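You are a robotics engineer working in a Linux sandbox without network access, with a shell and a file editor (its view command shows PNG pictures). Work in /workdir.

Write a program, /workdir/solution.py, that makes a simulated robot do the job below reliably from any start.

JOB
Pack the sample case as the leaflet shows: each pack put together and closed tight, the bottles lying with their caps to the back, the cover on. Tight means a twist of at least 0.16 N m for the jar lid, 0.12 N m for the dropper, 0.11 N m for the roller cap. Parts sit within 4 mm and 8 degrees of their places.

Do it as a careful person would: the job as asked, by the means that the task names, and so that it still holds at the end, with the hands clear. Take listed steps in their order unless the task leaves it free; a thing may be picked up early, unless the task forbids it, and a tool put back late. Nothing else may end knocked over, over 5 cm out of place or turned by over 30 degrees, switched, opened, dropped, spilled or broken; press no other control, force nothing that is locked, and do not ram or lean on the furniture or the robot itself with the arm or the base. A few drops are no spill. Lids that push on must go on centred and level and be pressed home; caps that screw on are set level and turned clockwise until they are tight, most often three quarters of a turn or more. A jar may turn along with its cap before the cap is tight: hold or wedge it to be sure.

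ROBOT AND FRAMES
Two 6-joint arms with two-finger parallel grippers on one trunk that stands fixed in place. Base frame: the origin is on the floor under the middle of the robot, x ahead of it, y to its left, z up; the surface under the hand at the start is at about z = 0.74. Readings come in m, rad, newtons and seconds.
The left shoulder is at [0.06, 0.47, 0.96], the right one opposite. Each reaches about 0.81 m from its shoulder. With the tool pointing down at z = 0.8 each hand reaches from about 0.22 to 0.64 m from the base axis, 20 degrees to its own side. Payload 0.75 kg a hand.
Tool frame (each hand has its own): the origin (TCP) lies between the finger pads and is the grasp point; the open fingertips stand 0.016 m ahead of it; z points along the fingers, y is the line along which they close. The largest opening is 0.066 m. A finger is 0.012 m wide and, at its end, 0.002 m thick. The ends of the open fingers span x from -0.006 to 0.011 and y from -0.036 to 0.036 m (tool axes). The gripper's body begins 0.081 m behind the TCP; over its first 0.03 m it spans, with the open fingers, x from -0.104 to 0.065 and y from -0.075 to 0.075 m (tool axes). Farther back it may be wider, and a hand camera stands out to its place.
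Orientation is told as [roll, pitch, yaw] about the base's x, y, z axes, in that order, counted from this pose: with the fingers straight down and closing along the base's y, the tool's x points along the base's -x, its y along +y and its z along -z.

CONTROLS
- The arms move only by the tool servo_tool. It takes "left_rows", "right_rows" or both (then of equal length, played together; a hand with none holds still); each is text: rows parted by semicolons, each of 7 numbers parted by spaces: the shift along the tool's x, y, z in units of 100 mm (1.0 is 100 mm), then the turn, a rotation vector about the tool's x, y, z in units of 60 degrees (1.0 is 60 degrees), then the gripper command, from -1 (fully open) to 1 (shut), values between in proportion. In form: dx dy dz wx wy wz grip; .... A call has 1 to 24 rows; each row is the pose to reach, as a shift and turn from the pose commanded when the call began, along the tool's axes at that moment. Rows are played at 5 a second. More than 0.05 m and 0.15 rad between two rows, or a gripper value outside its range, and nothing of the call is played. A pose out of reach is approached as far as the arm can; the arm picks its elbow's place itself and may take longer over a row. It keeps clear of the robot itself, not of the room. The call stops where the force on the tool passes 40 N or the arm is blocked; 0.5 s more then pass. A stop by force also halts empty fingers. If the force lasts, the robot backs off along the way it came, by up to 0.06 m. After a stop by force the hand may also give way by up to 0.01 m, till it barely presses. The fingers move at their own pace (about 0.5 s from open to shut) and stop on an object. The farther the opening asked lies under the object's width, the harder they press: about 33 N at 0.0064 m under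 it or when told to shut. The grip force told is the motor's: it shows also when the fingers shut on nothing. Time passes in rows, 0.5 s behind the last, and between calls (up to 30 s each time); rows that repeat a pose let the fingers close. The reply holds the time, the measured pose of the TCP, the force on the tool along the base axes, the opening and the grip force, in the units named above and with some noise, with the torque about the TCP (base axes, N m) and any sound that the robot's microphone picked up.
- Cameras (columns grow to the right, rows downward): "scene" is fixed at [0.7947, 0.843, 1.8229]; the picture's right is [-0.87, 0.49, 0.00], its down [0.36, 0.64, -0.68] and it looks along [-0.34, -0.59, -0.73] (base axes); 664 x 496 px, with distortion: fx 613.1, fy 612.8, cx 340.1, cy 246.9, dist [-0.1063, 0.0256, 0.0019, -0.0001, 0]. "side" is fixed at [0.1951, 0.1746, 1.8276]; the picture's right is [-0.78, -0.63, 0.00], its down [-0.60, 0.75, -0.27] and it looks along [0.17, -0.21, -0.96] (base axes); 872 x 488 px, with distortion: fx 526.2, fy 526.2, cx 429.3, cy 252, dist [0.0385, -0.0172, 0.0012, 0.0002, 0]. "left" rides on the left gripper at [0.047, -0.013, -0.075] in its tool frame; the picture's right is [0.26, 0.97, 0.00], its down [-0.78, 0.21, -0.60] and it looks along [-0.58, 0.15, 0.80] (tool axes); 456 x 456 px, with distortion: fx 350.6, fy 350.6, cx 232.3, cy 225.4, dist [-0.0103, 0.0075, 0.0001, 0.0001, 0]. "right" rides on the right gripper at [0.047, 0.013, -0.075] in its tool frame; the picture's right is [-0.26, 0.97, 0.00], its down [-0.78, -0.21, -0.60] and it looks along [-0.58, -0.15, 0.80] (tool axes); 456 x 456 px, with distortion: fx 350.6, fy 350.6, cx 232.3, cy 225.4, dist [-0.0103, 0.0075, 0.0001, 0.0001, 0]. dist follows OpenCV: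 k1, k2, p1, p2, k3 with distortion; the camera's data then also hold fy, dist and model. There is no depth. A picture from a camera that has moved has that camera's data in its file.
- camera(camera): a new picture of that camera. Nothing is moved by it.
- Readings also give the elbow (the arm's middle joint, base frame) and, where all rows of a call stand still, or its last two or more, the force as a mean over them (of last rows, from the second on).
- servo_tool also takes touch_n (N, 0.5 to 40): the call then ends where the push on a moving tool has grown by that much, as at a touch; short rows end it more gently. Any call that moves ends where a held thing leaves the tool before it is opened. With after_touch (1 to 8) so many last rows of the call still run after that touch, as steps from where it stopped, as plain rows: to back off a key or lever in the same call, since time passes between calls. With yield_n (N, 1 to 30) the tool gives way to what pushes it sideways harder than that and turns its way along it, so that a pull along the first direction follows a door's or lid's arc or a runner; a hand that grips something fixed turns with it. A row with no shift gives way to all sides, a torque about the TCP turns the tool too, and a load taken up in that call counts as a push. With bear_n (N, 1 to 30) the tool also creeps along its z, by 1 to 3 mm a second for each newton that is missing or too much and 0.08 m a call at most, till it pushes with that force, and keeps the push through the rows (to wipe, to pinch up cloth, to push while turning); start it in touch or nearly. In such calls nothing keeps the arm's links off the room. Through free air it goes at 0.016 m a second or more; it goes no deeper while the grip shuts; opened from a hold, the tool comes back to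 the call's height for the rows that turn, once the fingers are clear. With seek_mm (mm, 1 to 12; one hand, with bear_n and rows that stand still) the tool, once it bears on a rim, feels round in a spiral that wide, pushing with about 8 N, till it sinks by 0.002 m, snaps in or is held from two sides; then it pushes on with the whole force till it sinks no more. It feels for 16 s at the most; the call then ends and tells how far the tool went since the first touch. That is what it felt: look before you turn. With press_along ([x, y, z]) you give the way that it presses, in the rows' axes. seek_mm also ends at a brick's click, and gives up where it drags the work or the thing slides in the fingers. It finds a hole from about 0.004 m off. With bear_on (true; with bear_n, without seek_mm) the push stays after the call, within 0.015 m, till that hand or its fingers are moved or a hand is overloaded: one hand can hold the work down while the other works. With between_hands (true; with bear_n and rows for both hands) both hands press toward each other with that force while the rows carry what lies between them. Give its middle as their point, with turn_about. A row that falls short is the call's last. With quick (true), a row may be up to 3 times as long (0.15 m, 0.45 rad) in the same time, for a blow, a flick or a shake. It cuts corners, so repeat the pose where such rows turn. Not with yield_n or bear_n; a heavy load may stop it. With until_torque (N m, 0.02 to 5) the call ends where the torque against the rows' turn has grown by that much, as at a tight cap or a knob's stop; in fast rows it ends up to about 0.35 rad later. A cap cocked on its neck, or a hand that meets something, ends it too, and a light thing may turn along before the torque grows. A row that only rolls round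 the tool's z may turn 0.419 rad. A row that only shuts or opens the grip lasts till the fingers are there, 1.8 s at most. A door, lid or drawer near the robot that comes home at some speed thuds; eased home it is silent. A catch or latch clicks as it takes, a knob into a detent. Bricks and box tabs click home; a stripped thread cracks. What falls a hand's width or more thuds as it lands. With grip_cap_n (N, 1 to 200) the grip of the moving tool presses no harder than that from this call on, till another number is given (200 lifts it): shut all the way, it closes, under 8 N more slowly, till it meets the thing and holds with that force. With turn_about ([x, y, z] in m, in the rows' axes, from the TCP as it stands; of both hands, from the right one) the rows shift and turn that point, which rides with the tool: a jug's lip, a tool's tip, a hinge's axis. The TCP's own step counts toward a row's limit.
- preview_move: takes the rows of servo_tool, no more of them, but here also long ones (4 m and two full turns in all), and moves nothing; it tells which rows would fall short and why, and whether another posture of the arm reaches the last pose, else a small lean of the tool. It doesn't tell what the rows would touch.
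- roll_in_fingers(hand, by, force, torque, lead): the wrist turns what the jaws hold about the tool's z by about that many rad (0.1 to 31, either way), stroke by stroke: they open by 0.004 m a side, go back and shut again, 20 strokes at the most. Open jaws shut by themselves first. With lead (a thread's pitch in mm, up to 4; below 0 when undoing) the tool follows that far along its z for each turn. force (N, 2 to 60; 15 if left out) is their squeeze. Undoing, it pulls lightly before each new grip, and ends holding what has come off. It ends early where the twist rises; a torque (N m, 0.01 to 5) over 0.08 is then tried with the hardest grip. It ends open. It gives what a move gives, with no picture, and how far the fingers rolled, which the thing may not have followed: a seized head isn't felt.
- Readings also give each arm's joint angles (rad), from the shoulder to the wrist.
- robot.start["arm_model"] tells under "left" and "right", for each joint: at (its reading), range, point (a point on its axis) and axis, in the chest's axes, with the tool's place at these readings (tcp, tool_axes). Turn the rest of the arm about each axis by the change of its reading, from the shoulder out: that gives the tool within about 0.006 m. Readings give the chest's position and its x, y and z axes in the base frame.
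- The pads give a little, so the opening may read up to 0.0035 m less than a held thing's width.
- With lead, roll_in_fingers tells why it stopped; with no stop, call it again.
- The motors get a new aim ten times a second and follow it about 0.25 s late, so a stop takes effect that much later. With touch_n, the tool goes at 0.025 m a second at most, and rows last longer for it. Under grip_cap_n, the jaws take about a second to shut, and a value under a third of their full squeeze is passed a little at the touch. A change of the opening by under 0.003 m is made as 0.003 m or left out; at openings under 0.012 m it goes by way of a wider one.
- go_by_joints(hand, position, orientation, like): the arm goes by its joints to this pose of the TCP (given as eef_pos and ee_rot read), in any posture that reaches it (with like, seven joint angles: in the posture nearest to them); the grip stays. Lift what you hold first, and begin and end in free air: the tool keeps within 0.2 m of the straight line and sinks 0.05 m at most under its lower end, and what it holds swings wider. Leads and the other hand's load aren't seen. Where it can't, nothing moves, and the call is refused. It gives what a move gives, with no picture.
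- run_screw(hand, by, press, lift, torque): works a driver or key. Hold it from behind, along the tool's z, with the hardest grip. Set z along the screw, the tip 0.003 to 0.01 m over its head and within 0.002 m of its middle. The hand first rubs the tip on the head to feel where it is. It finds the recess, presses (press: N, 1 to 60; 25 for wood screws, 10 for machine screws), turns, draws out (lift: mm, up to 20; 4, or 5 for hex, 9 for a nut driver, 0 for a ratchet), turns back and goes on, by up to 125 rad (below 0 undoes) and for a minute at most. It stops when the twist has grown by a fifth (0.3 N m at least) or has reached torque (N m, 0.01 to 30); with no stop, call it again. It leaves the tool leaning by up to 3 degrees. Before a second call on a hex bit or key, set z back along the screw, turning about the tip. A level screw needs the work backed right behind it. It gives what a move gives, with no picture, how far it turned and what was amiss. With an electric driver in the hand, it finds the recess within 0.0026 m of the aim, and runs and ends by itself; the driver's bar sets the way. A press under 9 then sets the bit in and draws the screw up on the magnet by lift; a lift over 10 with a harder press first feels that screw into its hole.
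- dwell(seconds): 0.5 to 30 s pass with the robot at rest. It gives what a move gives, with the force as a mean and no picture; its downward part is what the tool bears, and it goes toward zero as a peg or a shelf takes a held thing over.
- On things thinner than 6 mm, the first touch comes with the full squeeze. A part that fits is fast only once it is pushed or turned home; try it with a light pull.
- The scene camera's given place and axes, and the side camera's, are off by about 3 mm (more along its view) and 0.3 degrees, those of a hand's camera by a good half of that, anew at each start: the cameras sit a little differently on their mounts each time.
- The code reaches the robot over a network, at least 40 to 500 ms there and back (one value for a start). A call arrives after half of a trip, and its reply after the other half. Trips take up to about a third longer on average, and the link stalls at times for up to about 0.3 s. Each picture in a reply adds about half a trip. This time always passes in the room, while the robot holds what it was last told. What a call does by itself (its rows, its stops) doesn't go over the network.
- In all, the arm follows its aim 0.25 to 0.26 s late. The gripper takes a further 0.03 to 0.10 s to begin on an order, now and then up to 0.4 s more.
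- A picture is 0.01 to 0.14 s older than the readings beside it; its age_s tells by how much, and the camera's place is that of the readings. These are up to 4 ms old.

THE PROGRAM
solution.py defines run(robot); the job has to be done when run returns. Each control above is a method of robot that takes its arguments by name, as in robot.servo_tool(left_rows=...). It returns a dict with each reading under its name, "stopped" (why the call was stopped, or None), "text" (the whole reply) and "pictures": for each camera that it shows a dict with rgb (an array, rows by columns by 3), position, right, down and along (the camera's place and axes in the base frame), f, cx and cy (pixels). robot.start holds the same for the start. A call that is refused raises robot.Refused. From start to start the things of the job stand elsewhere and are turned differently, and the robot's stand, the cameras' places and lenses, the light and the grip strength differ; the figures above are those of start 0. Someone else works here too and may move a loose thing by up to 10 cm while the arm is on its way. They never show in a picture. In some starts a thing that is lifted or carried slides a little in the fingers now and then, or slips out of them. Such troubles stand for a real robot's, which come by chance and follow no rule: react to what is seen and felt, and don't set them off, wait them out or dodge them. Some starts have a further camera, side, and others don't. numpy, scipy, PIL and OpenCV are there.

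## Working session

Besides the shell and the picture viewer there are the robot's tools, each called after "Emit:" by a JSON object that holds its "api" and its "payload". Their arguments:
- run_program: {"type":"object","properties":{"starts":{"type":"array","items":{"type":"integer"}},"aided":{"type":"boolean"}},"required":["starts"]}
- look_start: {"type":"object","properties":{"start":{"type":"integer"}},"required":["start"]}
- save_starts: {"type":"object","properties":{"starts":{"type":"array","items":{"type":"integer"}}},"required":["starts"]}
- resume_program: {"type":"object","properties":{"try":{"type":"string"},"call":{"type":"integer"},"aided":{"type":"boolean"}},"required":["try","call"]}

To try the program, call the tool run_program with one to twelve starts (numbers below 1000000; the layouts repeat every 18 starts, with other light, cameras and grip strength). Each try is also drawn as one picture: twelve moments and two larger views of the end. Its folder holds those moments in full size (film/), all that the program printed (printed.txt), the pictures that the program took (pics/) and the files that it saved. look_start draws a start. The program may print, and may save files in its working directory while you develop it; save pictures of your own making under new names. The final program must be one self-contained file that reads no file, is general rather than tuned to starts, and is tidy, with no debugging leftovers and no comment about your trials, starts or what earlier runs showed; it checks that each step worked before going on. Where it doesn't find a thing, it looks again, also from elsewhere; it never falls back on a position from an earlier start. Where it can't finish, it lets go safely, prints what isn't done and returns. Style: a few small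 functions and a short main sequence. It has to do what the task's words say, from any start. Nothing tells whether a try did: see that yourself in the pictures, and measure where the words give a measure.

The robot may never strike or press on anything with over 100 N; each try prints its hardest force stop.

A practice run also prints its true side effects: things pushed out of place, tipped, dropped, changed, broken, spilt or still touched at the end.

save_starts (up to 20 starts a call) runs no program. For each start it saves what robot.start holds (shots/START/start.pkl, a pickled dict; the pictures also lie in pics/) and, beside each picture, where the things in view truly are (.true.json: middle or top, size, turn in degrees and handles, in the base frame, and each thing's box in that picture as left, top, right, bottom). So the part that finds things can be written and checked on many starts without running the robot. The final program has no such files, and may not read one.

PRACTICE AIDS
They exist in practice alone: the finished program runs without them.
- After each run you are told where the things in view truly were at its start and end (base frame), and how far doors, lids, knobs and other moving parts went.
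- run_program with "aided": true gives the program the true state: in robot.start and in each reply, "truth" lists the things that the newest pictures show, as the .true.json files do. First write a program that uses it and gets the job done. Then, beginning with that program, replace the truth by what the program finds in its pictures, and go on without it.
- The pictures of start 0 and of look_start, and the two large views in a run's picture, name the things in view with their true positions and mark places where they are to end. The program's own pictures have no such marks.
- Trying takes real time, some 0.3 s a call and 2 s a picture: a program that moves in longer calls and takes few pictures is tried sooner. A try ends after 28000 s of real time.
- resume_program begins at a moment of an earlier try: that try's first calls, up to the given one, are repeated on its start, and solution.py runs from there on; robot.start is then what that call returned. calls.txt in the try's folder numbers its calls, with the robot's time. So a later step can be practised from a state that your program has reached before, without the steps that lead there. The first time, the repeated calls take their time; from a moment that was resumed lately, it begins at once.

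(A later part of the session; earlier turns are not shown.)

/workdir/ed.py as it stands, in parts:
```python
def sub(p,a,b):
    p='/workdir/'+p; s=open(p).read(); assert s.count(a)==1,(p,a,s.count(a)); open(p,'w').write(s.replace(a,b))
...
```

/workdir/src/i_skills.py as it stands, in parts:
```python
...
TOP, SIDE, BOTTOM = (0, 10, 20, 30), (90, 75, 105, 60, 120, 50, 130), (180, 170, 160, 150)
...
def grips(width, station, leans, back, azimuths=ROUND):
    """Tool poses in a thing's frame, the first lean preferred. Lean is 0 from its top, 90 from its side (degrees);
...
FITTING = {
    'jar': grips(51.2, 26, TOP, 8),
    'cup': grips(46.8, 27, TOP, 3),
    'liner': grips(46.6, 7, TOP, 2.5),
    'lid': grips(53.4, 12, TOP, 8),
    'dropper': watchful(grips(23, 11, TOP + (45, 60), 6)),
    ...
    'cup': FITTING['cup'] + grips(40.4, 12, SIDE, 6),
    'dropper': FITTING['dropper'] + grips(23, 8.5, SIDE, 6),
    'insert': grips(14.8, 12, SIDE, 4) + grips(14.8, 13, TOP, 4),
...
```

```bash
cd /workdir; cat src/k_find.py; cat loader.py exp.py
```

```text
# ---------------------------------------------------------------- finding things

def scan(view, shape, pose, shifts, blur, but=(), most=60):
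    """For each shift of the shape from pose: the share of its outline that lies on edges."""
    seen = inv(view.pose) @ pose
    points, tangents = view.outline(shape, seen, but)
    keep = slice(None, None, 1 + len(points) // most)
    poses = np.repeat([seen], len(shifts), 0)
    poses[:, :3, 3] += shifts @ view.pose[:3, :3]
    return view.agreement((points[keep], tangents[keep]), poses, blur) / max(len(points[keep]), 20)


def sweep(cell, view, thing, pose, reach, turns):
    """Puts a big thing where the picture shows it, within reach (m) and turns (rad) of pose; tells if it is there."""
    shifts = grid(span(reach, 4 * MM), span(reach, 4 * MM), [0])
    best = max((score.max(), *shifts[score.argmax()], 0, 0, yaw) for yaw in span(turns, 4 * MM / thing.shape.radius)
               for score in [scan(view, thing.shape, pose @ turn(Z * yaw), shifts, 1.5, [thing], 150)])
    thing.put(shift(best[1:4]) @ pose @ turn(best[4:]))
    if adjust(cell, [view], resting(cell, thing), search=False)[0].evidence < 4.5:
        thing.lose()
    return thing.known


def find_case(cell):
    """Finds the board, the case and the leaflet with the scene camera, swinging the arms out of its way if need be."""
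    board, case, leaflet = cell['board'], cell['case'], cell['leaflet']
    for waist in (0, 1.4, 0.7):
        for arm in cell.arms[::-1]:
            cell.travel(arm, arm.home - np.eye(6)[0] * waist * arm.side, alone=False)
        view = cell.look()
        if ((board.known or sweep(cell, view, board, shift([0.45, 0, BOARD_TOP]), 0.16, 8 * DEG))
                and sweep(cell, view, case, board.pose, 0.16, 25 * DEG)
                and (leaflet.known or sweep(cell, view, leaflet, board.pose @ shift(X * 0.25), 0.18, 15 * DEG))):
            return
    raise Trouble('found no case')


def look_at(cell, target, distances, merit, arms=None, lowest=0.09, count=25):
    """A picture of a spot by the nearer hand that can take one, from the side that has the most merit."""
    def worth(arm, q):
        return merit(unit((arm.tool(q) @ arm.mount)[:3, 3] - target)) - 0.05 * norm(q - arm.goal)

    for arm in sorted(arms or cell.arms, key=lambda arm: norm(arm.shoulder[:3, 3] - target)):
        cell.park(cell.other(arm))
        cell.rise(arm)
        for farther in (1, 1.25):
            with cell.wary(lowest - 0.03):
                if options := looking_at(cell, arm, target, np.multiply(distances, farther), count, 1.0):
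                    arm.grip = arm.grip if cell.held(arm) else WIDEST
                    cell.travel(arm, max(options, key=lambda q: worth(arm, q)))
                    return [cell.look(arm)]
    return []


def from_above(towards_eye):
    return -max(angle(towards_eye, Z), 0.45)


def look_twice(cell, target, distances=(0.16, 0.21), merit=from_above, arms=None):
    """Two pictures of a spot from different sides."""
    views = look_at(cell, target, distances, merit, arms)
    return views + [other for view in views for other in look_at(
        cell, target, distances, lambda towards_eye: min(0.8, angle(towards_eye, view.pose[:3, 3] - target)), arms)]


def survey(cell):
    """Pictures of the whole board and the table round it."""
    spots = [(x * (-1) ** row, y, 0) for row, y in enumerate(np.linspace(-0.5, 0.5, 8)) for x in (-0.1, 0.12)]
    return [view for spot in carry(cell['board'].pose, spots) for view in look_at(cell, spot, (0.27, 0.33), from_above)]


BLUE, GREY = np.array([80, 105, 125]), (-0.08, 0.04)
COLOURS = {
    'hanger': (-0.38, 0.48, 4.16), 'cup': (0.28, 0.12, 4.44), 'lid': (0.19, -0.19, 4.84), 'liner': (-0.09, 0.05, 5.53),
    'compact': (0.46, 0.43, 4.12), 'dropper bottle': (0.27, 0.05, 3.36), 'roller bottle': (-0.34, 0.77, 4.05),
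    'perfume bottle': (-0.38, -0.07, 4.83), 'dropper': (-0.08, 0.04, 5.16), 'roller cap': (-0.07, 0.04, 3.79),
    'insert': (-0.08, 0.05, 5.25), 'perfume cap': (-0.06, 0, 5.1), 'jar': (-0.08, 0.04, 5.05),
}


def balance(cell, arm, views):
    """Sets the gains that make the board BLUE in a hand's camera."""
    spots, colours = carry(cell['board'].pose, grid(span(0.14, 0.02), span(0.42, 0.02), [0])), []
    for view in views:
        cell.furnish(view)
        points = carry(inv(view.pose), spots)
        colours.append(sample(view.rgb, view.project(points[view.inside(view.project(points)) & ~view.hidden(points)])))
    arm.gain = BLUE / np.median(np.vstack(colours), axis=0)


RIMS = {'jar': (26.2, 18), 'cup': (24, 28), 'liner': (23.6, 8), 'lid': (26.5, 16), 'perfume cap': (11.3, 27), 'cover': (11.7, 74)}
SPOTS = np.stack(np.meshgrid(np.arange(-0.16, 0.32, 0.005), np.arange(-0.64, 0.64, 0.005), [0], indexing='ij'), -1)[:, :, 0]


def ground(cell, points):
    """The level of table, board or foam under these points."""
    def over(name):
        return (abs(carry(inv(cell[name].pose), points)[..., :2]) < cell[name].shape.corners.max(0)[:2]).all(-1)

    return np.where(over('case'), BOARD_TOP + FOAM_TOP * MM, np.where(over('board'), BOARD_TOP, TABLE_TOP))


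def cue_map(cell, views, height, cue):
    """The mean of cue(view, points) over the near views, for points at this height over each spot of the table."""
    spots = carry(cell['board'].pose, SPOTS.reshape(-1, 3))
    spots[:, 2] = ground(cell, spots) + height
    sums, counts = np.zeros((2, len(spots)))
    for view in views:
        points = carry(inv(view.pose), spots)
        near = np.flatnonzero(view.inside(view.project(points), 8) & (norm(points, axis=1) < 0.5)
                              & (unit(view.pose[:3, 3] - spots)[:, 2] > 0.55))
        near = near[~view.hidden(points[near], extra=2 * MM)]
        if len(near):
            sums[near] += cue(view, points[near])
            counts[near] += 1
    return (sums / (counts + 0.5)).reshape(SPOTS.shape[:2])


def colour_map(cell, views, colour, height, size):
    """How much each spot looks like the middle of a patch of this colour and size."""
    def likeness(view, points):
        red, green, blue = np.log(sample(cv2.blur(view.rgb, (3, 3)), view.project(points)) * view.arm.gain + 12).T
        return np.exp(-0.5 * (((np.c_[red - green, blue - green, green] - colour) / spread) ** 2).sum(1))

    spread = [0.05 + 0.2 * norm(np.subtract(colour[:2], GREY))] * 2 + [0.45]
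    alike = cue_map(cell, views, height, likeness)
    return cv2.GaussianBlur(alike, (0, 0), size / 0.01) - cv2.GaussianBlur(alike, (0, 0), size / 0.004)


def rim_map(cell, views, radius, height):
    """How clearly there is a level circle of this radius round each spot."""
    rim = ring(radius, 0, count=20)

    def roundness(view, points):
        poses = np.repeat([inv(view.pose)], len(points), 0)
        poses[:, :3, 3] = points
        return np.max([view.agreement((rim + nudge, np.cross(rim, Z)), poses, 1.5)
                       for nudge in grid([-1.25, 1.25], [-1.25, 1.25], [0]) * MM], axis=0) / len(rim)

    return cue_map(cell, views, height, roundness)


def likely_spots(cell, thing, views):
    """The free places where the pictures most look like a thing; on the case only if it was last seen above the board."""
    for view in views:
        cell.furnish(view)
    low, size, high = np.sort(np.ptp(thing.shape.corners, axis=0)) / 2
    maps = [rim_map(cell, views, *np.multiply(RIMS[thing.name], MM))] if thing.name in RIMS else []
    if thing.name in COLOURS:
        maps.append(np.maximum(*(colour_map(cell, views, COLOURS[thing.name], z, size) for z in (low, high))))
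    fallen = thing.last is not None and carry(thing.last, thing.shape.corners)[:, 2].min() > BOARD_TOP + 4 * MM
    found = []
    for scores in maps:
        for other in cell.known():
            if other.name not in ['board'] + ['case'] * int(fallen) and other.root not in cell.arms:
                corners = (carry(inv(cell['board'].pose) @ other.pose, other.shape.corners) - SPOTS[0, 0]) / 0.005
                cv2.fillConvexPoly(scores, cv2.convexHull(np.int32(corners[:, [1, 0]].round())), 0)
        for least in [0.35 * scores.max()] * 4:
            if scores.max() > least:
                spot = SPOTS.reshape(-1, 3)[scores.argmax()]
                scores[norm(SPOTS - spot, axis=2) < 0.03] = 0
                found += [spot] * all(norm(spot - known) > 0.012 for known in found)
    return carry(cell['board'].pose, np.reshape(found, (-1, 3)))


def whole(cell, thing):
    """The shape of a thing with all that is on it."""
    parts = [piece + Z * part.local[2, 3] / MM for part in cell.on(thing) if part is not thing for piece in part.shape.pieces]
    return Shape(*thing.shape.pieces, *parts, step=3) if parts else thing.shape


def stances(cell, name, shape, spot):
    """Poses in which a shape may rest with its middle over a spot, listed by how far it is tipped (degrees)."""
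    levels = np.unique(ground(cell, spot + ring(shape.radius + 5 * MM, 0, count=8)))
    width, _, height = np.ptp(shape.corners, axis=0)
    if name in ('hanger', 'cover'):
        options = [0] + [1] * (len(levels) > 1)
    else:
        options = [90] + [0] * (name != 'dropper') + [180] * ('bottle' not in name and name != 'dropper')
        options += [] if len(levels) == 1 and name not in ('insert', 'dropper') else [15, 30] if width > height else [75, 105]
    found = {}
    for tipped in options:
        lever = shape.radius * (np.sin(tipped * DEG) if shape.round else 1)
        yaws = np.linspace(0, 2 * np.pi, int(2 * np.pi * lever / min(0.006, shape.radius / 4)) + 1, endpoint=False)
        for level in levels:
            found[tipped, level] = [screw([*spot[:2], level, 0, 0, yaw]) @ stance(shape, tipped)
                                    for yaw in yaws if 1 < tipped < 180 or yaw < np.pi]
    return found


def showing(views, spot, count=5):
    """The nearest views that show a spot."""
    points = [carry(inv(view.pose), spot)[None] for view in views]
    ranked = [(norm(point), k) for k, (view, point) in enumerate(zip(views, points))
              if view.inside(view.project(point), 20)[0] and not view.hidden(point, extra=4 * MM)[0]]
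    return [views[k] for _, k in sorted(ranked)[:count]]


def weigh(cell, thing, guess, views, shifts, turns, aligned=False):
    """Fits a guess to the pictures and gives it their evidence; the thing stays unknown."""
    thing.put(guess.pose, guess.parent)
    match, = adjust(cell, views, Freedom(cell, thing, shifts, turns, shift(thing.middle)), wobble=1 - aligned, search=aligned)
    pose, thing.parent, thing.local = thing.pose, None, None
    for view in views:
        cell.furnish(view)
    return Guess(match.evidence * guess.evidence, pose, guess.parent)


def is_vacant(cell, shape, pose):
    """Whether a shape at this pose leaves room for the parts that are known."""
    return all(min(other.distance(carry(pose, shape.skin)).min(),
                   shape.distance(carry(inv(pose) @ other.pose, other.shape.skin)).min()) > -4 * MM
               for other in cell.loose() if other.name in COLOURS)


def vote(views, shape, pose, across):
    """The sum of the views' scans over a square of shifts; all views but the first may be a step off."""
    first, *others = (scan(view, shape, pose, grid(across, across, [0]), 1.4, most=40) for view in views)
    return first + sum(0.2 * other + 0.8 * cv2.dilate(other.reshape(len(across), -1), None).ravel() for other in others)


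def guess_near(cell, thing, spot, views):
    """The pose near a spot that the edges speak for most."""
    shape = whole(cell, thing)
    height = min(np.ptp(shape.corners, axis=0)) * (1.2 if thing.name == 'cover' else 0.5)
    views = showing(views, np.r_[spot[:2], ground(cell, spot) + height])
    across = span(min(0.01 + 0.3 * shape.radius, 0.026), 0.002)
    shifts, firsts, others = grid(across, across, [0]), [], []
    for (tipped, _), poses in stances(cell, thing.name, shape, spot).items() if views else ():
        scores = np.array([vote(views, shape, pose, across) for pose in poses])
        for found in (firsts, others, others):
            k, j = np.unravel_index(scores.argmax(), scores.shape)
            found.append((scores[k, j], tipped, shift(shifts[j]) @ poses[k]))
            scores[np.ix_([pose[:3, 2] @ poses[k][:3, 2] > 0.7 for pose in poses], norm(shifts - shifts[j], axis=1) < 0.003)] = 0
    guesses = [weigh(cell, thing, Guess(1 if tipped in (0, 90) else 0.85, pose), views, [2, 2, 0.3 + tilt / 3], [tilt, tilt, 5])
               for _, tipped, pose in firsts + sorted(others, key=lambda row: -row[0])[:4]
               for tilt in [8 if tipped % 90 else 0.1]]
    return best_guess(guess for guess in guesses if is_vacant(cell, shape, guess.pose))


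def align(cell, view, case):
    """Shifts a view so that it shows the case exactly where that is taken to be."""
    local = case.local
    adjust(cell, [view], Freedom(cell, case, [3, 3, 0.5], [0.3, 0.3, 0.6], shift(case.middle)))
    view.pose, case.local = local @ inv(case.local) @ view.pose, local


def perches(shape, pose, depth):
    """The poses in which a shape that has missed its pocket by a little rests with one end on the rim."""
    corners = carry(pose, shape.corners)
    under = np.r_[carry(pose, shape.middle)[:2], corners[:, 2].min()]
    return [screw([*under + way * 5.5 * MM + Z * (depth - fall / 2), *np.cross(way, Z) * fall / length]) @ shift(-under) @ pose
            for way in (X, -X, Y, -Y) for fall in (depth, 1.7 * depth) if (length := np.ptp(corners @ way)) > 0.035]


def look_at_seat(cell, thing, seat):
    base, shape = cell[seat.base], whole(cell, thing)
    views = look_twice(cell, carry(seats(cell, seat)[0], shape.middle), np.array([0.14, 0.19]) + shape.radius)
    if not views:
        raise Trouble(f'found no way to look at the seat of the {thing.name}')
    if base.root in cell.loose():
        confirm(base.root, *adjust(cell, views, resting(cell, base.root, 4), wobble=1))
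    return views


def guess_in_case(cell, thing, seat):
    """Looks till it is clear whether a thing lies in its place in the case or is perched on the rim."""
    case, shape, views = cell['case'], whole(cell, thing), []
    slack, turns = np.array([1.2, 1.2, 0.2]), np.array([0.5, 0.5, 1.2]) * MM / shape.radius / DEG
    for trust in (1, 1.15, 1.3):
        views += look_at_seat(cell, thing, seat)
        for view in views:
            align(cell, view, case)
        pose = seats(cell, seat)[0]
        seated = weigh(cell, thing, Guess(trust, pose, case), views, slack, turns, True)
        perched = best_guess(weigh(cell, thing, Guess(0.85 * trust, perch), views, 1.35 * slack, 1.35 * turns, True)
                             for perch in perches(shape, pose, min(0.95 * seat.entry, 20 * MM)))
        note('seated?', thing.name, seated.evidence, perched.evidence)
        best = best_guess([seated._replace(pose=pose), perched])
        if best.evidence < 1.5 or best.evidence > CERTAIN and abs(seated.evidence - perched.evidence) > 0.8:
            break
    return best


def guess_seated(cell, thing, seat):
    """A guess that a lost thing is in a seat, if it was near that."""
    base = cell[seat.base]
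    if not base.known or thing.last is None or norm((seats(cell, seat)[0] - thing.last)[:2, 3]) > 0.13:
        return Guess(0, None)
    if base.name == 'case':
        return guess_in_case(cell, thing, seat)
    views, pose = look_at_seat(cell, thing, seat), seats(cell, seat)[0]
    best = best_guess(weigh(cell, thing, Guess(1 - 20 * abs(up), raised(pose, up)), views, [2, 2, 1.3], [3, 3, 5])
                      for up in np.array([-4, 0, 4, 8]) * MM)
    note('seated?', thing.name, best.evidence)
    return Guess(best.evidence, pose, base)


HOLE_SHADE = {'roller cap': 0.055, 'perfume cap': 0.72}


def end_shades(cell, view, cap):
    """For the foot and the top of a cap: how squarely the view shows it, and how dark it is beside the surroundings."""
    adjust(cell, [view], resting(cell, cap))
    around = np.median(sample(view.rgb, view.project(carry(inv(view.pose), cap.middle + ring(0.03, -0.01)))))
    ends, disc = [cap.seen(view) @ shift(Z * end * MM) for end in (0, 27)], lathe((1.5, 0), (3, 0), (4.5, 0)) * MM
    return [(side * unit(end[:3, 3]) @ end[:3, 2] * (1 - view.hidden(carry(end, disc), [cap]).mean()),
             np.percentile(sample(view.rgb, view.project(carry(end, disc))).mean(1), 25) / (around + 1))
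            for side, end in zip((1, -1), ends)]


def turn_right_way(cell, cap):
    """Turns a lying cap end for end if its top is the darker one, which is the hole."""
    axis = cap.pose[:3, 2]
    views = [view for way in (axis, -axis) for view in look_at(
        cell, cap.middle, (0.17, 0.24), lambda towards_eye: 3 * min(towards_eye @ way, 0.75), lowest=0.05, count=100)]
    if ends := [max(end) for end in zip(*(end_shades(cell, view, cap) for view in views))]:
        foot, top = (shade if facing > 0.3 else HOLE_SHADE[cap.name] for facing, shade in ends)
        note('  ends', cap.name, np.array(ends), 'FLIP' if top < foot else '')
        [H.show(cell, view, [cap], f'ends_{cap.name}{k}'.replace(' ', '_'), 3, 50) for k, view in enumerate(views)]
        if top < foot:
            cap.local = cap.local @ END_FOR_END


def find(cell, thing, views, enough, best=Guess(0, None)):
    """Puts a thing where the views and closer looks show it, if there is enough evidence."""
    guesses = [guess_near(cell, thing, spot, views) for spot in likely_spots(cell, thing, views)]
    for guess in sorted(guesses, key=lambda guess: -guess.evidence)[:3]:
        if guess.evidence > max(0.3, 0.4 * best.evidence):
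            thing.put(guess.pose)
            spot = thing.middle
            views += look_twice(cell, spot)
            thing.local = None
            for view in views:
                cell.furnish(view)
            best = best_guess([best, guess_near(cell, thing, spot, views)])
    note('found', thing.name, np.array([guess.evidence for guess in guesses]), best.evidence)
    if best.evidence > enough:
        thing.put(best.pose, best.parent)
        H.check(cell, thing)
    return thing.known


def orient_caps(cell, things):
    for thing in things:
        if thing.name.endswith(' cap') and thing in cell.loose() and abs(thing.pose[2, 2]) < 0.5:
            turn_right_way(cell, thing)


def search(cell, thing):
    """Looks for a lost thing round where it was, and then all over the table."""
    if thing.name == 'case':
        return find_case(cell)
    own = [] if thing.name == 'hanger' else [SEATS[thing.name]] + [HANGER] * (thing.name == 'dropper')
    seated = best_guess(guess_seated(cell, thing, seat) for seat in own)
    if seated.evidence > CERTAIN:
        return thing.put(seated.pose, seated.parent)
    spots = [] if thing.last is None else carry(thing.last, thing.shape.middle) * [1, 1, 0] + ring(0.06, BOARD_TOP, count=5)
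    views = [view for spot in spots for view in look_at(cell, spot, (0.25, 0.3), from_above)]
    for enough in (CERTAIN, 3, 2.2):
        if views and find(cell, thing, views, enough, seated):
            return orient_caps(cell, [thing])
        views += survey(cell) if enough > 2.2 else []
    raise Trouble(f'cannot find the {thing.name}')


def review(cell, *things):
    """Looks whether the loose things round these are still where they were."""
    due = [other for other in cell.loose() if any(other.distance(thing.middle) < 0.22 for thing in things)]
    while due:
        first = min(due, key=lambda thing: thing.middle[1])
        spot = np.mean([thing.middle for thing in due if norm(thing.middle - first.middle) < 0.16], axis=0)
        for view in look_at(cell, spot, (0.27, 0.31), from_above):
            for thing in [thing for thing in due if view.inside(view.project(carry(thing.seen(view), thing.shape.middle)), 40)]:
                local = thing.local
                match, = adjust(cell, [view], resting(cell, thing))
                thing.local = local
                if match.count > 20:
                    due.remove(thing)
                    confirm(thing, match)
        due = [thing for thing in due if thing is not first]
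import sys; sys.path.insert(0,'/workdir')
import harness
def run(robot):
    g=dict(harness.sol.__dict__,H=harness); [exec(compile(open(f'/workdir/{f}.py').read(),f'/workdir/{f}.py','exec'),g) for f in ('expbase','exp')]
    try: g['go'](harness.begin(robot))
    except Exception:
        import traceback; harness.crash()
def go(robot):
    run(robot); note('END left:',[(a.__name__,n) for a,n in steps_left(H.STATE['cell'])])
```

```bash
cd /workdir; python3 - <<'EOF'
from ed import sub
sub('src/i_skills.py',"""    'dropper': FITTING['dropper'] + grips(23, 8.5, SIDE, 6),""","""    'lid': FITTING['lid'] + grips(53.4, 8.5, SIDE, 6),
    'dropper': FITTING['dropper'] + grips(23, 8.5, SIDE, 6),""")
EOF
(timeout 560 python3 dry.py 0 1 2 3 4 5 6 7 8 > dry_a.txt 2>&1 &) ; timeout 560 python3 dry.py 9 10 11 12 13 14 15 16 17 > dry_b.txt 2>&1; sleep 10; tail -n 12 dry_a.txt dry_b.txt | cut -c1-220
```

```text
==> dry_a.txt <==
0 0 OK calls 542 cpu 26 reloc ['perfume bottle 0.3 None', 'perfume bottle 1.465', 'compact 1.719'] low [] meet 5 []
1 0 OK calls 574 cpu 26 reloc ['insert 1.25', 'perfume bottle 0.847', 'perfume bottle 0.3 None', 'perfume bottle 1.639'] low ['perfume bottle right 0.797'] meet 5 []
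Setback: found no free way.
2 0 OK calls 653 cpu 33 reloc ['dropper bottle 1.577', 'insert 1.379', 'roller cap 0.3 None', 'roller cap 0.3 None', 'roller bottle 1.655', 'roller cap 1.517', 'roller cap 1.517', 'perfume bottle 0.3 None', 'perfume bott
3 0 OK calls 547 cpu 23 reloc ['perfume bottle 0.3 None', 'perfume bottle 1.548', 'compact 1.894'] low ['insert right 0.77'] meet 5 []
4 0 OK calls 583 cpu 23 reloc ['insert 1.788', 'roller cap 1.675', 'perfume bottle 0.3 None', 'perfume bottle 1.68', 'compact 1.705'] low [] meet 5 []
5 0 OK calls 607 cpu 23 reloc ['roller bottle 1.25', 'roller cap 1.846', 'perfume bottle 0.3 None', 'perfume bottle 1.537', 'compact 1.654'] low [] meet 5 []
6 0 OK calls 533 cpu 22 reloc ['roller bottle 1.395 None', 'roller bottle 1.395 None', 'perfume bottle 0.3 None', 'perfume bottle 1.533'] low ['insert right 0.873'] meet 5 []
7 0 OK calls 557 cpu 24 reloc ['dropper bottle 1.514', 'perfume bottle 0.3 None', 'perfume bottle 1.53'] low ['insert right 0.888'] meet 5 []
8 0 OK calls 557 cpu 25 reloc ['roller cap 1.777', 'perfume bottle 0.3 None', 'perfume bottle 1.317'] low [] meet 5 []

==> dry_b.txt <==
9 0 OK calls 560 cpu 29 reloc ['roller cap 1.739', 'perfume bottle 0.3 None', 'perfume bottle 1.514'] low [] meet 5 []
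10 0 OK calls 552 cpu 22 reloc ['dropper bottle 1.535', 'perfume bottle 0.3 None', 'perfume bottle 1.698'] low [] meet 5 []
11 0 OK calls 584 cpu 27 reloc ['insert 1.811', 'perfume bottle 0.3 None', 'perfume bottle 1.528', 'compact 1.77'] low [] meet 5 []
Setback: found no free way.
12 0 OK calls 641 cpu 30 reloc ['roller cap 1.73', 'perfume bottle 0.3 None', 'perfume bottle 1.206', 'perfume bottle 0.3 None', 'perfume bottle 1.71', 'perfume bottle 1.377', 'perfume bottle 0.3 None', 'perfume bottle 1
13 0 OK calls 527 cpu 25 reloc ['perfume bottle 0.3 None', 'perfume bottle 1.546'] low [] meet 5 []
14 0 OK calls 539 cpu 18 reloc ['perfume bottle 0.3 None', 'perfume bottle 1.415'] low [] meet 5 []
15 0 OK calls 536 cpu 23 reloc ['perfume bottle 0.3 None', 'perfume bottle 1.315'] low [] meet 5 []
16 0 OK calls 534 cpu 22 reloc ['perfume bottle 0.3 None', 'perfume bottle 1.506'] low [] meet 5 []
17 0 OK calls 573 cpu 37 reloc ['liner 1.137', 'roller cap 1.623', 'perfume bottle 0.3 None', 'perfume bottle 1.68'] low [] meet 5 []
```

```bash
cd /workdir; python3 build.py; cp final.py final_ctx12a.py; cp exp_whole.py exp.py; cp loader.py solution.py; cp -r src src_ctx12
```

```text
used once: ['__getitem__']
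2231 lines; over 130: 0 longest 130
```

Emit:
{"api": "run_program", "payload": {"starts": [126,128,130,134,136,137,138,139,140,141,143], "aided": true}}

```text
start 126: the program ran to its end; ended at 2390 s after 1394 calls; force stops 0; side effects: none; picture: runs/054_start126/film.png
truly, at the start (base frame, m): cream jar middle [0.368, 0.353, 0.766], turned -46.0 degrees; inner cup middle [0.39, 0.081, 0.764], turned 134.0 degrees; jar liner middle [0.412, 0.242, 0.754], turned -90.0 degrees; dropper bottle middle [0.37, -0.296, 0.788], turned -54.0 degrees; roller bottle middle [0.395, -0.395, 0.781], turned 110.0 degrees; perfume bottle middle [0.583, -0.396, 0.791], turned -65.0 degrees; powder compact middle [0.402, -0.164, 0.759], turned 66.0 degrees; case cover middle [0.557, 0.31, 0.787], turned -90.0 degrees; jar lid middle [0.407, 0.16, 0.758], turned -90.0 degrees; dropper middle [0.587, -0.18, 0.809], turned -90.0 degrees; roller insert middle [0.484, -0.187, 0.757], turned -180.0 degrees; roller cap middle [0.463, -0.253, 0.76], turned 151.0 degrees; perfume cap middle [0.582, -0.296, 0.763], turned 171.0 degrees; kitting board middle [0.502, 0.02, 0.745], turned -90.0 degrees; sample case middle [0.547, 0.02, 0.763], turned -90.0 degrees; dropper hanger middle [0.587, -0.18, 0.782], turned -90.0 degrees
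truly, at the end (base frame, m): cream jar middle [0.576, 0.103, 0.778], turned -81.0 degrees; inner cup middle [0.577, 0.103, 0.781], turned 155.0 degrees; jar liner middle [0.577, 0.103, 0.793], turned -122.0 degrees; dropper bottle middle [0.529, 0.035, 0.779], turned -90.0 degrees; roller bottle middle [0.536, -0.012, 0.777], turned 92.0 degrees; perfume bottle middle [0.543, -0.065, 0.776], turned -89.0 degrees; powder compact middle [0.504, 0.102, 0.776], turned -179.0 degrees; case cover middle [0.544, 0.017, 0.793], turned -89.0 degrees; jar lid middle [0.576, 0.103, 0.793], turned 160.0 degrees; dropper middle [0.548, 0.035, 0.779], turned -90.0 degrees; roller insert middle [0.569, -0.011, 0.777], turned 96.0 degrees; roller cap middle [0.57, -0.011, 0.777], turned -88.0 degrees; perfume cap middle [0.575, -0.064, 0.776], turned 91.0 degrees
Setback: the compact is not where it was.

start 128: the program ran to its end; ended at 2716 s after 1341 calls; force stops 0; side effects: none; picture: runs/054_start128/film.png
truly, at the start (base frame, m): cream jar middle [0.343, 0.441, 0.766], turned 61.0 degrees; inner cup middle [0.306, 0.34, 0.764], turned 89.0 degrees; jar liner middle [0.314, 0.247, 0.754], turned -156.0 degrees; dropper bottle middle [0.31, 0.111, 0.788], turned -94.0 degrees; roller bottle middle [0.547, -0.301, 0.781], turned 158.0 degrees; perfume bottle middle [0.313, -0.29, 0.791], turned 10.0 degrees; powder compact middle [0.354, -0.376, 0.759], turned -154.0 degrees; case cover middle [0.507, 0.31, 0.787], turned -90.0 degrees; jar lid middle [0.345, 0.034, 0.758], turned 88.0 degrees; dropper middle [0.537, -0.18, 0.809], turned -90.0 degrees; roller insert middle [0.563, -0.35, 0.757], turned 24.0 degrees; roller cap middle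 [0.56, -0.262, 0.76], turned 128.0 degrees; perfume cap middle [0.442, -0.31, 0.763], turned 61.0 degrees; kitting board middle [0.452, 0.02, 0.745], turned -90.0 degrees; sample case middle [0.497, 0.02, 0.763], turned -90.0 degrees; dropper hanger middle [0.537, -0.18, 0.782], turned -90.0 degrees
truly, at the end (base frame, m): cream jar middle [0.529, 0.103, 0.778], turned -30.0 degrees; inner cup middle [0.529, 0.103, 0.781], turned 20.0 degrees; jar liner middle [0.528, 0.103, 0.793], turned -47.0 degrees; dropper bottle middle [0.48, 0.035, 0.779], turned -90.0 degrees; roller bottle middle [0.487, -0.01, 0.777], turned 90.0 degrees; perfume bottle middle [0.493, -0.064, 0.776], turned 90.0 degrees; powder compact middle [0.457, 0.103, 0.776], turned -90.0 degrees; case cover middle [0.495, 0.018, 0.793], turned 90.0 degrees; jar lid middle [0.529, 0.103, 0.793], turned 50.0 degrees; dropper middle [0.5, 0.035, 0.779], turned -90.0 degrees; roller insert middle [0.52, -0.01, 0.777], turned -93.0 degrees; roller cap middle [0.521, -0.01, 0.777], turned 90.0 degrees; perfume cap middle [0.526, -0.064, 0.776], turned -90.0 degrees; dropper hanger middle [0.537, -0.18, 0.782], turned -90.0 degrees
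Setback: found no free way.

start 130: the program ran to its end; ended at 2193 s after 1328 calls; force stops 0; side effects: none; picture: runs/054_start130/film.png
truly, at the start (base frame, m): cream jar middle [0.388, 0.393, 0.766], turned 148.0 degrees; inner cup middle [0.362, 0.12, 0.764], turned 73.0 degrees; jar liner middle [0.441, 0.465, 0.752], turned 93.0 degrees; dropper bottle middle [0.35, -0.093, 0.788], turned -27.0 degrees; roller bottle middle [0.509, -0.187, 0.781], turned 54.0 degrees; perfume bottle middle [0.369, -0.264, 0.791], turned 145.0 degrees; powder compact middle [0.49, -0.327, 0.759], turned 110.0 degrees; case cover middle [0.557, 0.31, 0.787], turned -90.0 degrees; jar lid middle [0.409, 0.009, 0.758], turned 23.0 degrees; dropper middle [0.587, -0.18, 0.809], turned -90.0 degrees; roller insert middle [0.548, -0.39, 0.757], turned -165.0 degrees; roller cap middle [0.362, -0.348, 0.76], turned 45.0 degrees; perfume cap middle [0.45, -0.225, 0.763], turned -45.0 degrees; kitting board middle [0.502, 0.02, 0.745], turned -90.0 degrees; dropper hanger middle [0.587, -0.18, 0.782], turned -90.0 degrees; sample case middle [0.547, 0.02, 0.763], turned -90.0 degrees
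truly, at the end (base frame, m): cream jar middle [0.58, 0.103, 0.778], turned 81.0 degrees; inner cup middle [0.58, 0.103, 0.781], turned 46.0 degrees; jar liner middle [0.581, 0.103, 0.793], turned 46.0 degrees; dropper bottle middle [0.531, 0.037, 0.779], turned 90.0 degrees; roller bottle middle [0.537, -0.01, 0.777], turned 91.0 degrees; perfume bottle middle [0.544, -0.064, 0.776], turned 91.0 degrees; powder compact middle [0.507, 0.103, 0.776], turned 0.0 degrees; case cover middle [0.546, 0.018, 0.793], turned -90.0 degrees; jar lid middle [0.58, 0.103, 0.793], turned 62.0 degrees; dropper middle [0.55, 0.037, 0.779], turned -90.0 degrees; roller insert middle [0.571, -0.01, 0.777], turned -90.0 degrees; roller cap middle [0.572, -0.01, 0.777], turned 90.0 degrees; perfume cap middle [0.577, -0.063, 0.776], turned 91.0 degrees

start 134: the program ran to its end; ended at 2153 s after 1305 calls; force stops 0; side effects: none; picture: runs/054_start134/film.png
truly, at the start (base frame, m): cream jar middle [0.348, 0.396, 0.766], turned 55.0 degrees; inner cup middle [0.344, 0.299, 0.764], turned 87.0 degrees; jar liner middle [0.362, 0.192, 0.754], turned -90.0 degrees; dropper bottle middle [0.377, -0.347, 0.788], turned -91.0 degrees; roller bottle middle [0.421, -0.355, 0.781], turned -147.0 degrees; perfume bottle middle [0.56, -0.368, 0.791], turned -138.0 degrees; powder compact middle [0.361, -0.034, 0.759], turned -109.0 degrees; case cover middle [0.486, 0.295, 0.787], turned -87.0 degrees; jar lid middle [0.328, -0.117, 0.758], turned -40.0 degrees; dropper middle [0.537, -0.23, 0.809], turned -90.0 degrees; roller insert middle [0.379, -0.458, 0.757], turned 92.0 degrees; roller cap middle [0.549, -0.428, 0.76], turned 54.0 degrees;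 perfume cap middle [0.331, -0.384, 0.763], turned 105.0 degrees; kitting board middle [0.452, -0.03, 0.745], turned -90.0 degrees; sample case middle [0.497, -0.03, 0.763], turned -90.0 degrees; dropper hanger middle [0.537, -0.23, 0.782], turned -90.0 degrees
truly, at the end (base frame, m): cream jar middle [0.527, 0.048, 0.778], turned -3.0 degrees; inner cup middle [0.528, 0.047, 0.781], turned 7.0 degrees; jar liner middle [0.528, 0.047, 0.793], turned -131.0 degrees; dropper bottle middle [0.478, -0.017, 0.778], turned -90.0 degrees; perfume bottle middle [0.491, -0.119, 0.776], turned -90.0 degrees; powder compact middle [0.455, 0.049, 0.776], turned 180.0 degrees; case cover middle [0.493, -0.035, 0.793], turned -90.0 degrees; jar lid middle [0.527, 0.048, 0.793], turned -68.0 degrees; dropper middle [0.498, -0.017, 0.778], turned 90.0 degrees; roller insert middle [0.518, -0.064, 0.777], turned 90.0 degrees; roller cap middle [0.519, -0.064, 0.777], turned -90.0 degrees; perfume cap middle [0.523, -0.119, 0.776], turned 90.0 degrees; dropper hanger middle [0.537, -0.23, 0.782], turned -90.0 degrees
Setback: the compact is not where it was.

start 136: the program ran to its end; ended at 2508 s after 1498 calls; force stops 0; side effects: none; picture: runs/054_start136/film.png
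truly, at the start (base frame, m): cream jar middle [0.383, 0.384, 0.766], turned 155.0 degrees; inner cup middle [0.412, 0.272, 0.764], turned -90.0 degrees; jar liner middle [0.398, 0.16, 0.754], turned -24.0 degrees; dropper bottle middle [0.455, -0.524, 0.756], turned -179.0 degrees; roller bottle middle [0.597, -0.293, 0.781], turned 3.0 degrees; perfume bottle middle [0.397, -0.14, 0.791], turned -150.0 degrees; powder compact middle [0.391, -0.059, 0.759], turned -41.0 degrees; case cover middle [0.557, 0.26, 0.787], turned -90.0 degrees; jar lid middle [0.385, 0.076, 0.758], turned -32.0 degrees; dropper middle [0.587, -0.23, 0.809], turned -90.0 degrees; roller insert middle [0.387, -0.456, 0.757], turned -79.0 degrees; roller cap middle [0.469, -0.348, 0.76], turned 123.0 degrees; perfume cap middle [0.553, -0.499, 0.751], turned -179.0 degrees; kitting board middle [0.502, -0.03, 0.745], turned -90.0 degrees; sample case middle [0.547, -0.03, 0.763], turned -90.0 degrees; dropper hanger middle [0.587, -0.23, 0.782], turned -90.0 degrees
truly, at the end (base frame, m): cream jar middle [0.579, 0.052, 0.778], turned -153.0 degrees; inner cup middle [0.579, 0.052, 0.781], turned -37.0 degrees; jar liner middle [0.58, 0.051, 0.793], turned 39.0 degrees; dropper bottle middle [0.532, -0.016, 0.779], turned -88.0 degrees; roller bottle middle [0.54, -0.063, 0.777], turned -89.0 degrees; perfume bottle middle [0.547, -0.116, 0.776], turned 91.0 degrees; powder compact middle [0.508, 0.05, 0.776], turned 2.0 degrees; case cover middle [0.547, -0.034, 0.793], turned -88.0 degrees; jar lid middle [0.579, 0.052, 0.793], turned 146.0 degrees; dropper middle [0.552, -0.015, 0.779], turned -88.0 degrees; roller insert middle [0.573, -0.062, 0.777], turned 92.0 degrees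; roller cap middle [0.574, -0.062, 0.777], turned -88.0 degrees; perfume cap middle [0.58, -0.115, 0.776], turned 91.0 degrees
Setback: the cover is not where it was.
Setback: the left arm cannot reach there.
Setback: found no free way.
Setback: the roller bottle does not seem to be in its seat.

start 137: the program ran to its end; ended at 2396 s after 1272 calls; force stops 1, the hardest at 60 N; side effects: none; picture: runs/054_start137/film.png
truly, at the start (base frame, m): cream jar middle [0.314, 0.474, 0.763], turned -32.0 degrees; inner cup middle [0.361, 0.351, 0.764], turned 141.0 degrees; jar liner middle [0.318, 0.165, 0.754], turned -23.0 degrees; dropper bottle middle [0.444, -0.259, 0.788], turned 146.0 degrees; roller bottle middle [0.357, -0.291, 0.781], turned -112.0 degrees; perfume bottle middle [0.389, -0.355, 0.791], turned 177.0 degrees; powder compact middle [0.436, -0.158, 0.759], turned 1.0 degrees; case cover middle [0.519, 0.37, 0.787], turned 93.0 degrees; jar lid middle [0.369, 0.034, 0.758], turned -148.0 degrees; dropper middle [0.537, -0.18, 0.809], turned -90.0 degrees; roller insert middle [0.417, -0.407, 0.757], turned 84.0 degrees; roller cap middle [0.345, -0.412, 0.76], turned -111.0 degrees; perfume cap middle [0.415, -0.315, 0.763], turned -90.0 degrees; dropper hanger middle [0.537, -0.18, 0.782], turned -90.0 degrees; kitting board middle [0.452, 0.02, 0.745], turned -90.0 degrees; sample case middle [0.497, 0.02, 0.763], turned -90.0 degrees
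truly, at the end (base frame, m): cream jar middle [0.529, 0.101, 0.778], turned -155.0 degrees; inner cup middle [0.529, 0.101, 0.781], turned 89.0 degrees; jar liner middle [0.53, 0.101, 0.793], turned 148.0 degrees; dropper bottle middle [0.481, 0.034, 0.778], turned 90.0 degrees; roller bottle middle [0.487, -0.013, 0.777], turned -89.0 degrees; perfume bottle middle [0.494, -0.066, 0.776], turned 90.0 degrees; powder compact middle [0.459, 0.101, 0.776], turned 90.0 degrees; case cover middle [0.496, 0.017, 0.793], turned -90.0 degrees; jar lid middle [0.529, 0.101, 0.793], turned -95.0 degrees; dropper middle [0.501, 0.034, 0.778], turned -90.0 degrees; roller insert middle [0.521, -0.012, 0.777], turned 91.0 degrees; roller cap middle [0.522, -0.012, 0.777], turned -89.0 degrees; perfume cap middle [0.526, -0.066, 0.776], turned -90.0 degrees; dropper hanger middle [0.537, -0.18, 0.782], turned -90.0 degrees
Setback: the left arm was stopped: stopped in row 2 (left hand): the force on the tool passed its limit at 60 N (the readings are from after the stop); the commanded pose is now the measured one.

start 138: the program ran to its end; ended at 2312 s after 1361 calls; force stops 0; side effects: none; picture: runs/054_start138/film.png
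truly, at the start (base frame, m): cream jar middle [0.429, 0.476, 0.762], turned 85.0 degrees; inner cup middle [0.364, 0.044, 0.764], turned -121.0 degrees; jar liner middle [0.393, 0.314, 0.754], turned -85.0 degrees; dropper bottle middle [0.425, -0.072, 0.788], turned 29.0 degrees; roller bottle middle [0.577, -0.357, 0.781], turned -160.0 degrees; perfume bottle middle [0.725, -0.277, 0.752], turned 91.0 degrees; powder compact middle [0.361, -0.175, 0.759], turned -170.0 degrees; case cover middle [0.557, 0.31, 0.787], turned -90.0 degrees; jar lid middle [0.376, 0.154, 0.758], turned -76.0 degrees; dropper middle [0.587, -0.18, 0.809], turned -90.0 degrees; roller insert middle [0.469, -0.285, 0.757], turned 134.0 degrees; roller cap middle [0.506, -0.138, 0.76], turned 83.0 degrees; perfume cap middle [0.376, -0.296, 0.763], turned -143.0 degrees; kitting board middle [0.502, 0.02, 0.745], turned -90.0 degrees; dropper hanger middle [0.587, -0.18, 0.782], turned -90.0 degrees; sample case middle [0.547, 0.02, 0.763], turned -90.0 degrees
truly, at the end (base frame, m): cream jar middle [0.576, 0.108, 0.778], turned 158.0 degrees; inner cup middle [0.576, 0.108, 0.781], turned -81.0 degrees; jar liner middle [0.444, 0.102, 0.754], turned 82.0 degrees; dropper bottle middle [0.532, 0.039, 0.779], turned -88.0 degrees; roller bottle middle [0.539, -0.007, 0.777], turned -87.0 degrees; perfume bottle middle [0.548, -0.061, 0.776], turned 93.0 degrees; powder compact middle [0.505, 0.104, 0.776], turned -88.0 degrees; case cover middle [0.547, 0.022, 0.793], turned -88.0 degrees; jar lid middle [0.576, 0.108, 0.793], turned 114.0 degrees; dropper middle [0.552, 0.039, 0.779], turned 92.0 degrees; roller insert middle [0.572, -0.006, 0.777], turned 92.0 degrees;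 roller cap middle [0.573, -0.006, 0.777], turned -88.0 degrees; perfume cap middle [0.58, -0.059, 0.776], turned 93.0 degrees
Setback: the cover is not where it was.
Setback: the liner slipped out of the left hand.

start 139: the program ran to its end; ended at 2702 s after 1651 calls; force stops 0; side effects: none; picture: runs/054_start139/film.png
truly, at the start (base frame, m): cream jar middle [0.31, 0.398, 0.766], turned 26.0 degrees; inner cup middle [0.359, -0.017, 0.764], turned -32.0 degrees; jar liner middle [0.306, 0.282, 0.754], turned -94.0 degrees; dropper bottle middle [0.3, -0.399, 0.788], turned 130.0 degrees; roller bottle middle [0.509, -0.397, 0.781], turned 139.0 degrees; perfume bottle middle [0.538, -0.311, 0.791], turned -30.0 degrees; powder compact middle [0.446, -0.227, 0.759], turned 35.0 degrees; case cover middle [0.561, 0.28, 0.787], turned 3.0 degrees; jar lid middle [0.329, 0.073, 0.758], turned -33.0 degrees; dropper middle [0.537, -0.23, 0.809], turned -90.0 degrees; roller insert middle [0.323, -0.451, 0.757], turned -57.0 degrees; roller cap middle [0.334, -0.224, 0.76], turned 91.0 degrees; perfume cap middle [0.479, -0.335, 0.763], turned 51.0 degrees; kitting board middle [0.452, -0.03, 0.745], turned -90.0 degrees; sample case middle [0.497, -0.03, 0.763], turned -90.0 degrees; dropper hanger middle [0.537, -0.23, 0.782], turned -90.0 degrees
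truly, at the end (base frame, m): cream jar middle [0.528, 0.049, 0.778], turned -101.0 degrees; inner cup middle [0.529, 0.049, 0.781], turned 60.0 degrees; jar liner middle [0.528, 0.049, 0.793], turned 164.0 degrees; dropper bottle middle [0.479, -0.016, 0.779], turned 90.0 degrees; roller bottle middle [0.486, -0.064, 0.777], turned -90.0 degrees; perfume bottle middle [0.493, -0.118, 0.776], turned -90.0 degrees; powder compact middle [0.456, 0.048, 0.776], turned 180.0 degrees; case cover middle [0.496, -0.036, 0.793], turned -90.0 degrees; jar lid middle [0.528, 0.049, 0.793], turned 62.0 degrees; dropper middle [0.499, -0.016, 0.779], turned 90.0 degrees; roller insert middle [0.52, -0.064, 0.777], turned -89.0 degrees; roller cap middle [0.52, -0.064, 0.777], turned -90.0 degrees; perfume cap middle [0.525, -0.117, 0.776], turned 90.0 degrees; dropper hanger middle [0.537, -0.23, 0.782], turned -90.0 degrees
Setback: the lid did not go into its seat.
Setback: the lid does not seem to be in its seat.
Setback: cannot find the lid.
Setback: the jar is not where it was.

start 140: the program ran to its end; ended at 2027 s after 1245 calls; force stops 0; side effects: none; picture: runs/054_start140/film.png
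truly, at the start (base frame, m): cream jar middle [0.363, 0.418, 0.764], turned 67.0 degrees; inner cup middle [0.357, 0.222, 0.764], turned 26.0 degrees; jar liner middle [0.417, -0.065, 0.754], turned -31.0 degrees; dropper bottle middle [0.582, -0.423, 0.788], turned -11.0 degrees; roller bottle middle [0.463, -0.35, 0.781], turned 12.0 degrees; perfume bottle middle [0.553, -0.325, 0.791], turned 44.0 degrees; powder compact middle [0.416, 0.018, 0.759], turned -70.0 degrees; case cover middle [0.557, 0.26, 0.787], turned -90.0 degrees; jar lid middle [0.407, 0.11, 0.758], turned -90.0 degrees; dropper middle [0.587, -0.23, 0.809], turned -90.0 degrees; roller insert middle [0.52, -0.467, 0.757], turned -67.0 degrees; roller cap middle [0.389, -0.14, 0.76], turned -7.0 degrees; perfume cap middle [0.4, -0.499, 0.752], turned -1.0 degrees; kitting board middle [0.502, -0.03, 0.745], turned -90.0 degrees; sample case middle [0.547, -0.03, 0.763], turned -90.0 degrees; dropper hanger middle [0.587, -0.23, 0.782], turned -90.0 degrees
truly, at the end (base frame, m): cream jar middle [0.58, 0.051, 0.778], turned 39.0 degrees; inner cup middle [0.58, 0.051, 0.781], turned -89.0 degrees; jar liner middle [0.58, 0.051, 0.793], turned 28.0 degrees; dropper bottle middle [0.531, -0.016, 0.779], turned 90.0 degrees; roller bottle middle [0.537, -0.062, 0.777], turned 90.0 degrees; perfume bottle middle [0.543, -0.117, 0.776], turned 90.0 degrees; powder compact middle [0.508, 0.051, 0.776], turned 0.0 degrees; case cover middle [0.546, -0.034, 0.793], turned -90.0 degrees; jar lid middle [0.58, 0.051, 0.793], turned 147.0 degrees; dropper middle [0.551, -0.016, 0.779], turned -90.0 degrees; roller insert middle [0.571, -0.062, 0.777], turned -91.0 degrees; roller cap middle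 [0.572, -0.062, 0.777], turned 89.0 degrees; perfume cap middle [0.576, -0.116, 0.776], turned 90.0 degrees

start 141: the program ran to its end; ended at 2882 s after 1660 calls; force stops 0; side effects: none; picture: runs/054_start141/film.png
truly, at the start (base frame, m): cream jar middle [0.348, 0.349, 0.766], turned -173.0 degrees; inner cup middle [0.387, 0.272, 0.764], turned 177.0 degrees; jar liner middle [0.309, 0.167, 0.754], turned 63.0 degrees; dropper bottle middle [0.476, -0.225, 0.788], turned -3.0 degrees; roller bottle middle [0.43, -0.218, 0.781], turned -65.0 degrees; perfume bottle middle [0.299, -0.29, 0.791], turned -91.0 degrees; powder compact middle [0.577, -0.36, 0.759], turned -96.0 degrees; case cover middle [0.507, 0.26, 0.787], turned -90.0 degrees; jar lid middle [0.352, 0.058, 0.758], turned 79.0 degrees; dropper middle [0.537, -0.23, 0.809], turned -90.0 degrees; roller insert middle [0.485, -0.5, 0.748], turned 37.0 degrees; roller cap middle [0.471, -0.276, 0.76], turned -86.0 degrees; perfume cap middle [0.316, -0.38, 0.763], turned -53.0 degrees; kitting board middle [0.452, -0.03, 0.745], turned -90.0 degrees; sample case middle [0.497, -0.03, 0.763], turned -90.0 degrees; dropper hanger middle [0.537, -0.23, 0.782], turned -90.0 degrees
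truly, at the end (base frame, m): cream jar middle [0.532, 0.051, 0.778], turned 27.0 degrees; inner cup middle [0.531, 0.051, 0.781], turned 54.0 degrees; jar liner middle [0.531, 0.051, 0.793], turned -98.0 degrees; dropper bottle middle [0.485, -0.014, 0.779], turned 90.0 degrees; roller bottle middle [0.491, -0.061, 0.777], turned -89.0 degrees; perfume bottle middle [0.496, -0.116, 0.776], turned 90.0 degrees; powder compact middle [0.459, 0.051, 0.776], turned -90.0 degrees; case cover middle [0.5, -0.032, 0.793], turned -90.0 degrees; jar lid middle [0.532, 0.051, 0.793], turned 1.0 degrees; dropper middle [0.504, -0.014, 0.779], turned 90.0 degrees; roller cap middle [0.525, -0.061, 0.777], turned -90.0 degrees; perfume cap middle [0.529, -0.115, 0.776], turned 90.0 degrees; dropper hanger middle [0.537, -0.23, 0.782], turned -90.0 degrees
Setback: cannot find the insert.
Setback: cannot find the insert.
Setback: the insert did not go into its seat.
Setback: found no way to set the roller cap down.

start 143: the program ran to its end; ended at 2516 s after 1350 calls; force stops 0; side effects: none; picture: runs/054_start143/film.png
truly, at the start (base frame, m): cream jar middle [0.383, 0.446, 0.766], turned 160.0 degrees; inner cup middle [0.424, 0.318, 0.764], turned -45.0 degrees; jar liner middle [0.417, -0.068, 0.754], turned -4.0 degrees; dropper bottle middle [0.4, -0.002, 0.788], turned -38.0 degrees; roller bottle middle [0.597, -0.282, 0.781], turned -104.0 degrees; perfume bottle middle [0.432, -0.265, 0.791], turned 100.0 degrees; powder compact middle [0.404, 0.066, 0.759], turned -16.0 degrees; case cover middle [0.557, 0.31, 0.787], turned -90.0 degrees; jar lid middle [0.37, 0.182, 0.758], turned 126.0 degrees; dropper middle [0.587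, -0.18, 0.809], turned -90.0 degrees; roller insert middle [0.397, -0.209, 0.757], turned 116.0 degrees; roller cap middle [0.516, -0.207, 0.76], turned -39.0 degrees; perfume cap middle [0.36, -0.074, 0.763], turned -52.0 degrees; kitting board middle [0.502, 0.02, 0.745], turned -90.0 degrees; sample case middle [0.547, 0.02, 0.763], turned -90.0 degrees; dropper hanger middle [0.587, -0.18, 0.782], turned -90.0 degrees
truly, at the end (base frame, m): cream jar middle [0.58, 0.099, 0.778], turned 6.0 degrees; inner cup middle [0.581, 0.1, 0.781], turned -53.0 degrees; jar liner middle [0.581, 0.1, 0.793], turned -83.0 degrees; dropper bottle middle [0.536, 0.031, 0.779], turned 91.0 degrees; roller bottle middle [0.54, -0.015, 0.777], turned -95.0 degrees; perfume bottle middle [0.548, -0.068, 0.776], turned 91.0 degrees; powder compact middle [0.509, 0.098, 0.776], turned 1.0 degrees; case cover middle [0.548, 0.015, 0.793], turned -89.0 degrees; jar lid middle [0.58, 0.099, 0.793], turned 2.0 degrees; dropper middle [0.555, 0.032, 0.779], turned -89.0 degrees; roller insert middle [0.573, -0.015, 0.777], turned -91.0 degrees; roller cap middle [0.574, -0.015, 0.777], turned -88.0 degrees; perfume cap middle [0.58, -0.067, 0.776], turned -89.0 degrees
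```

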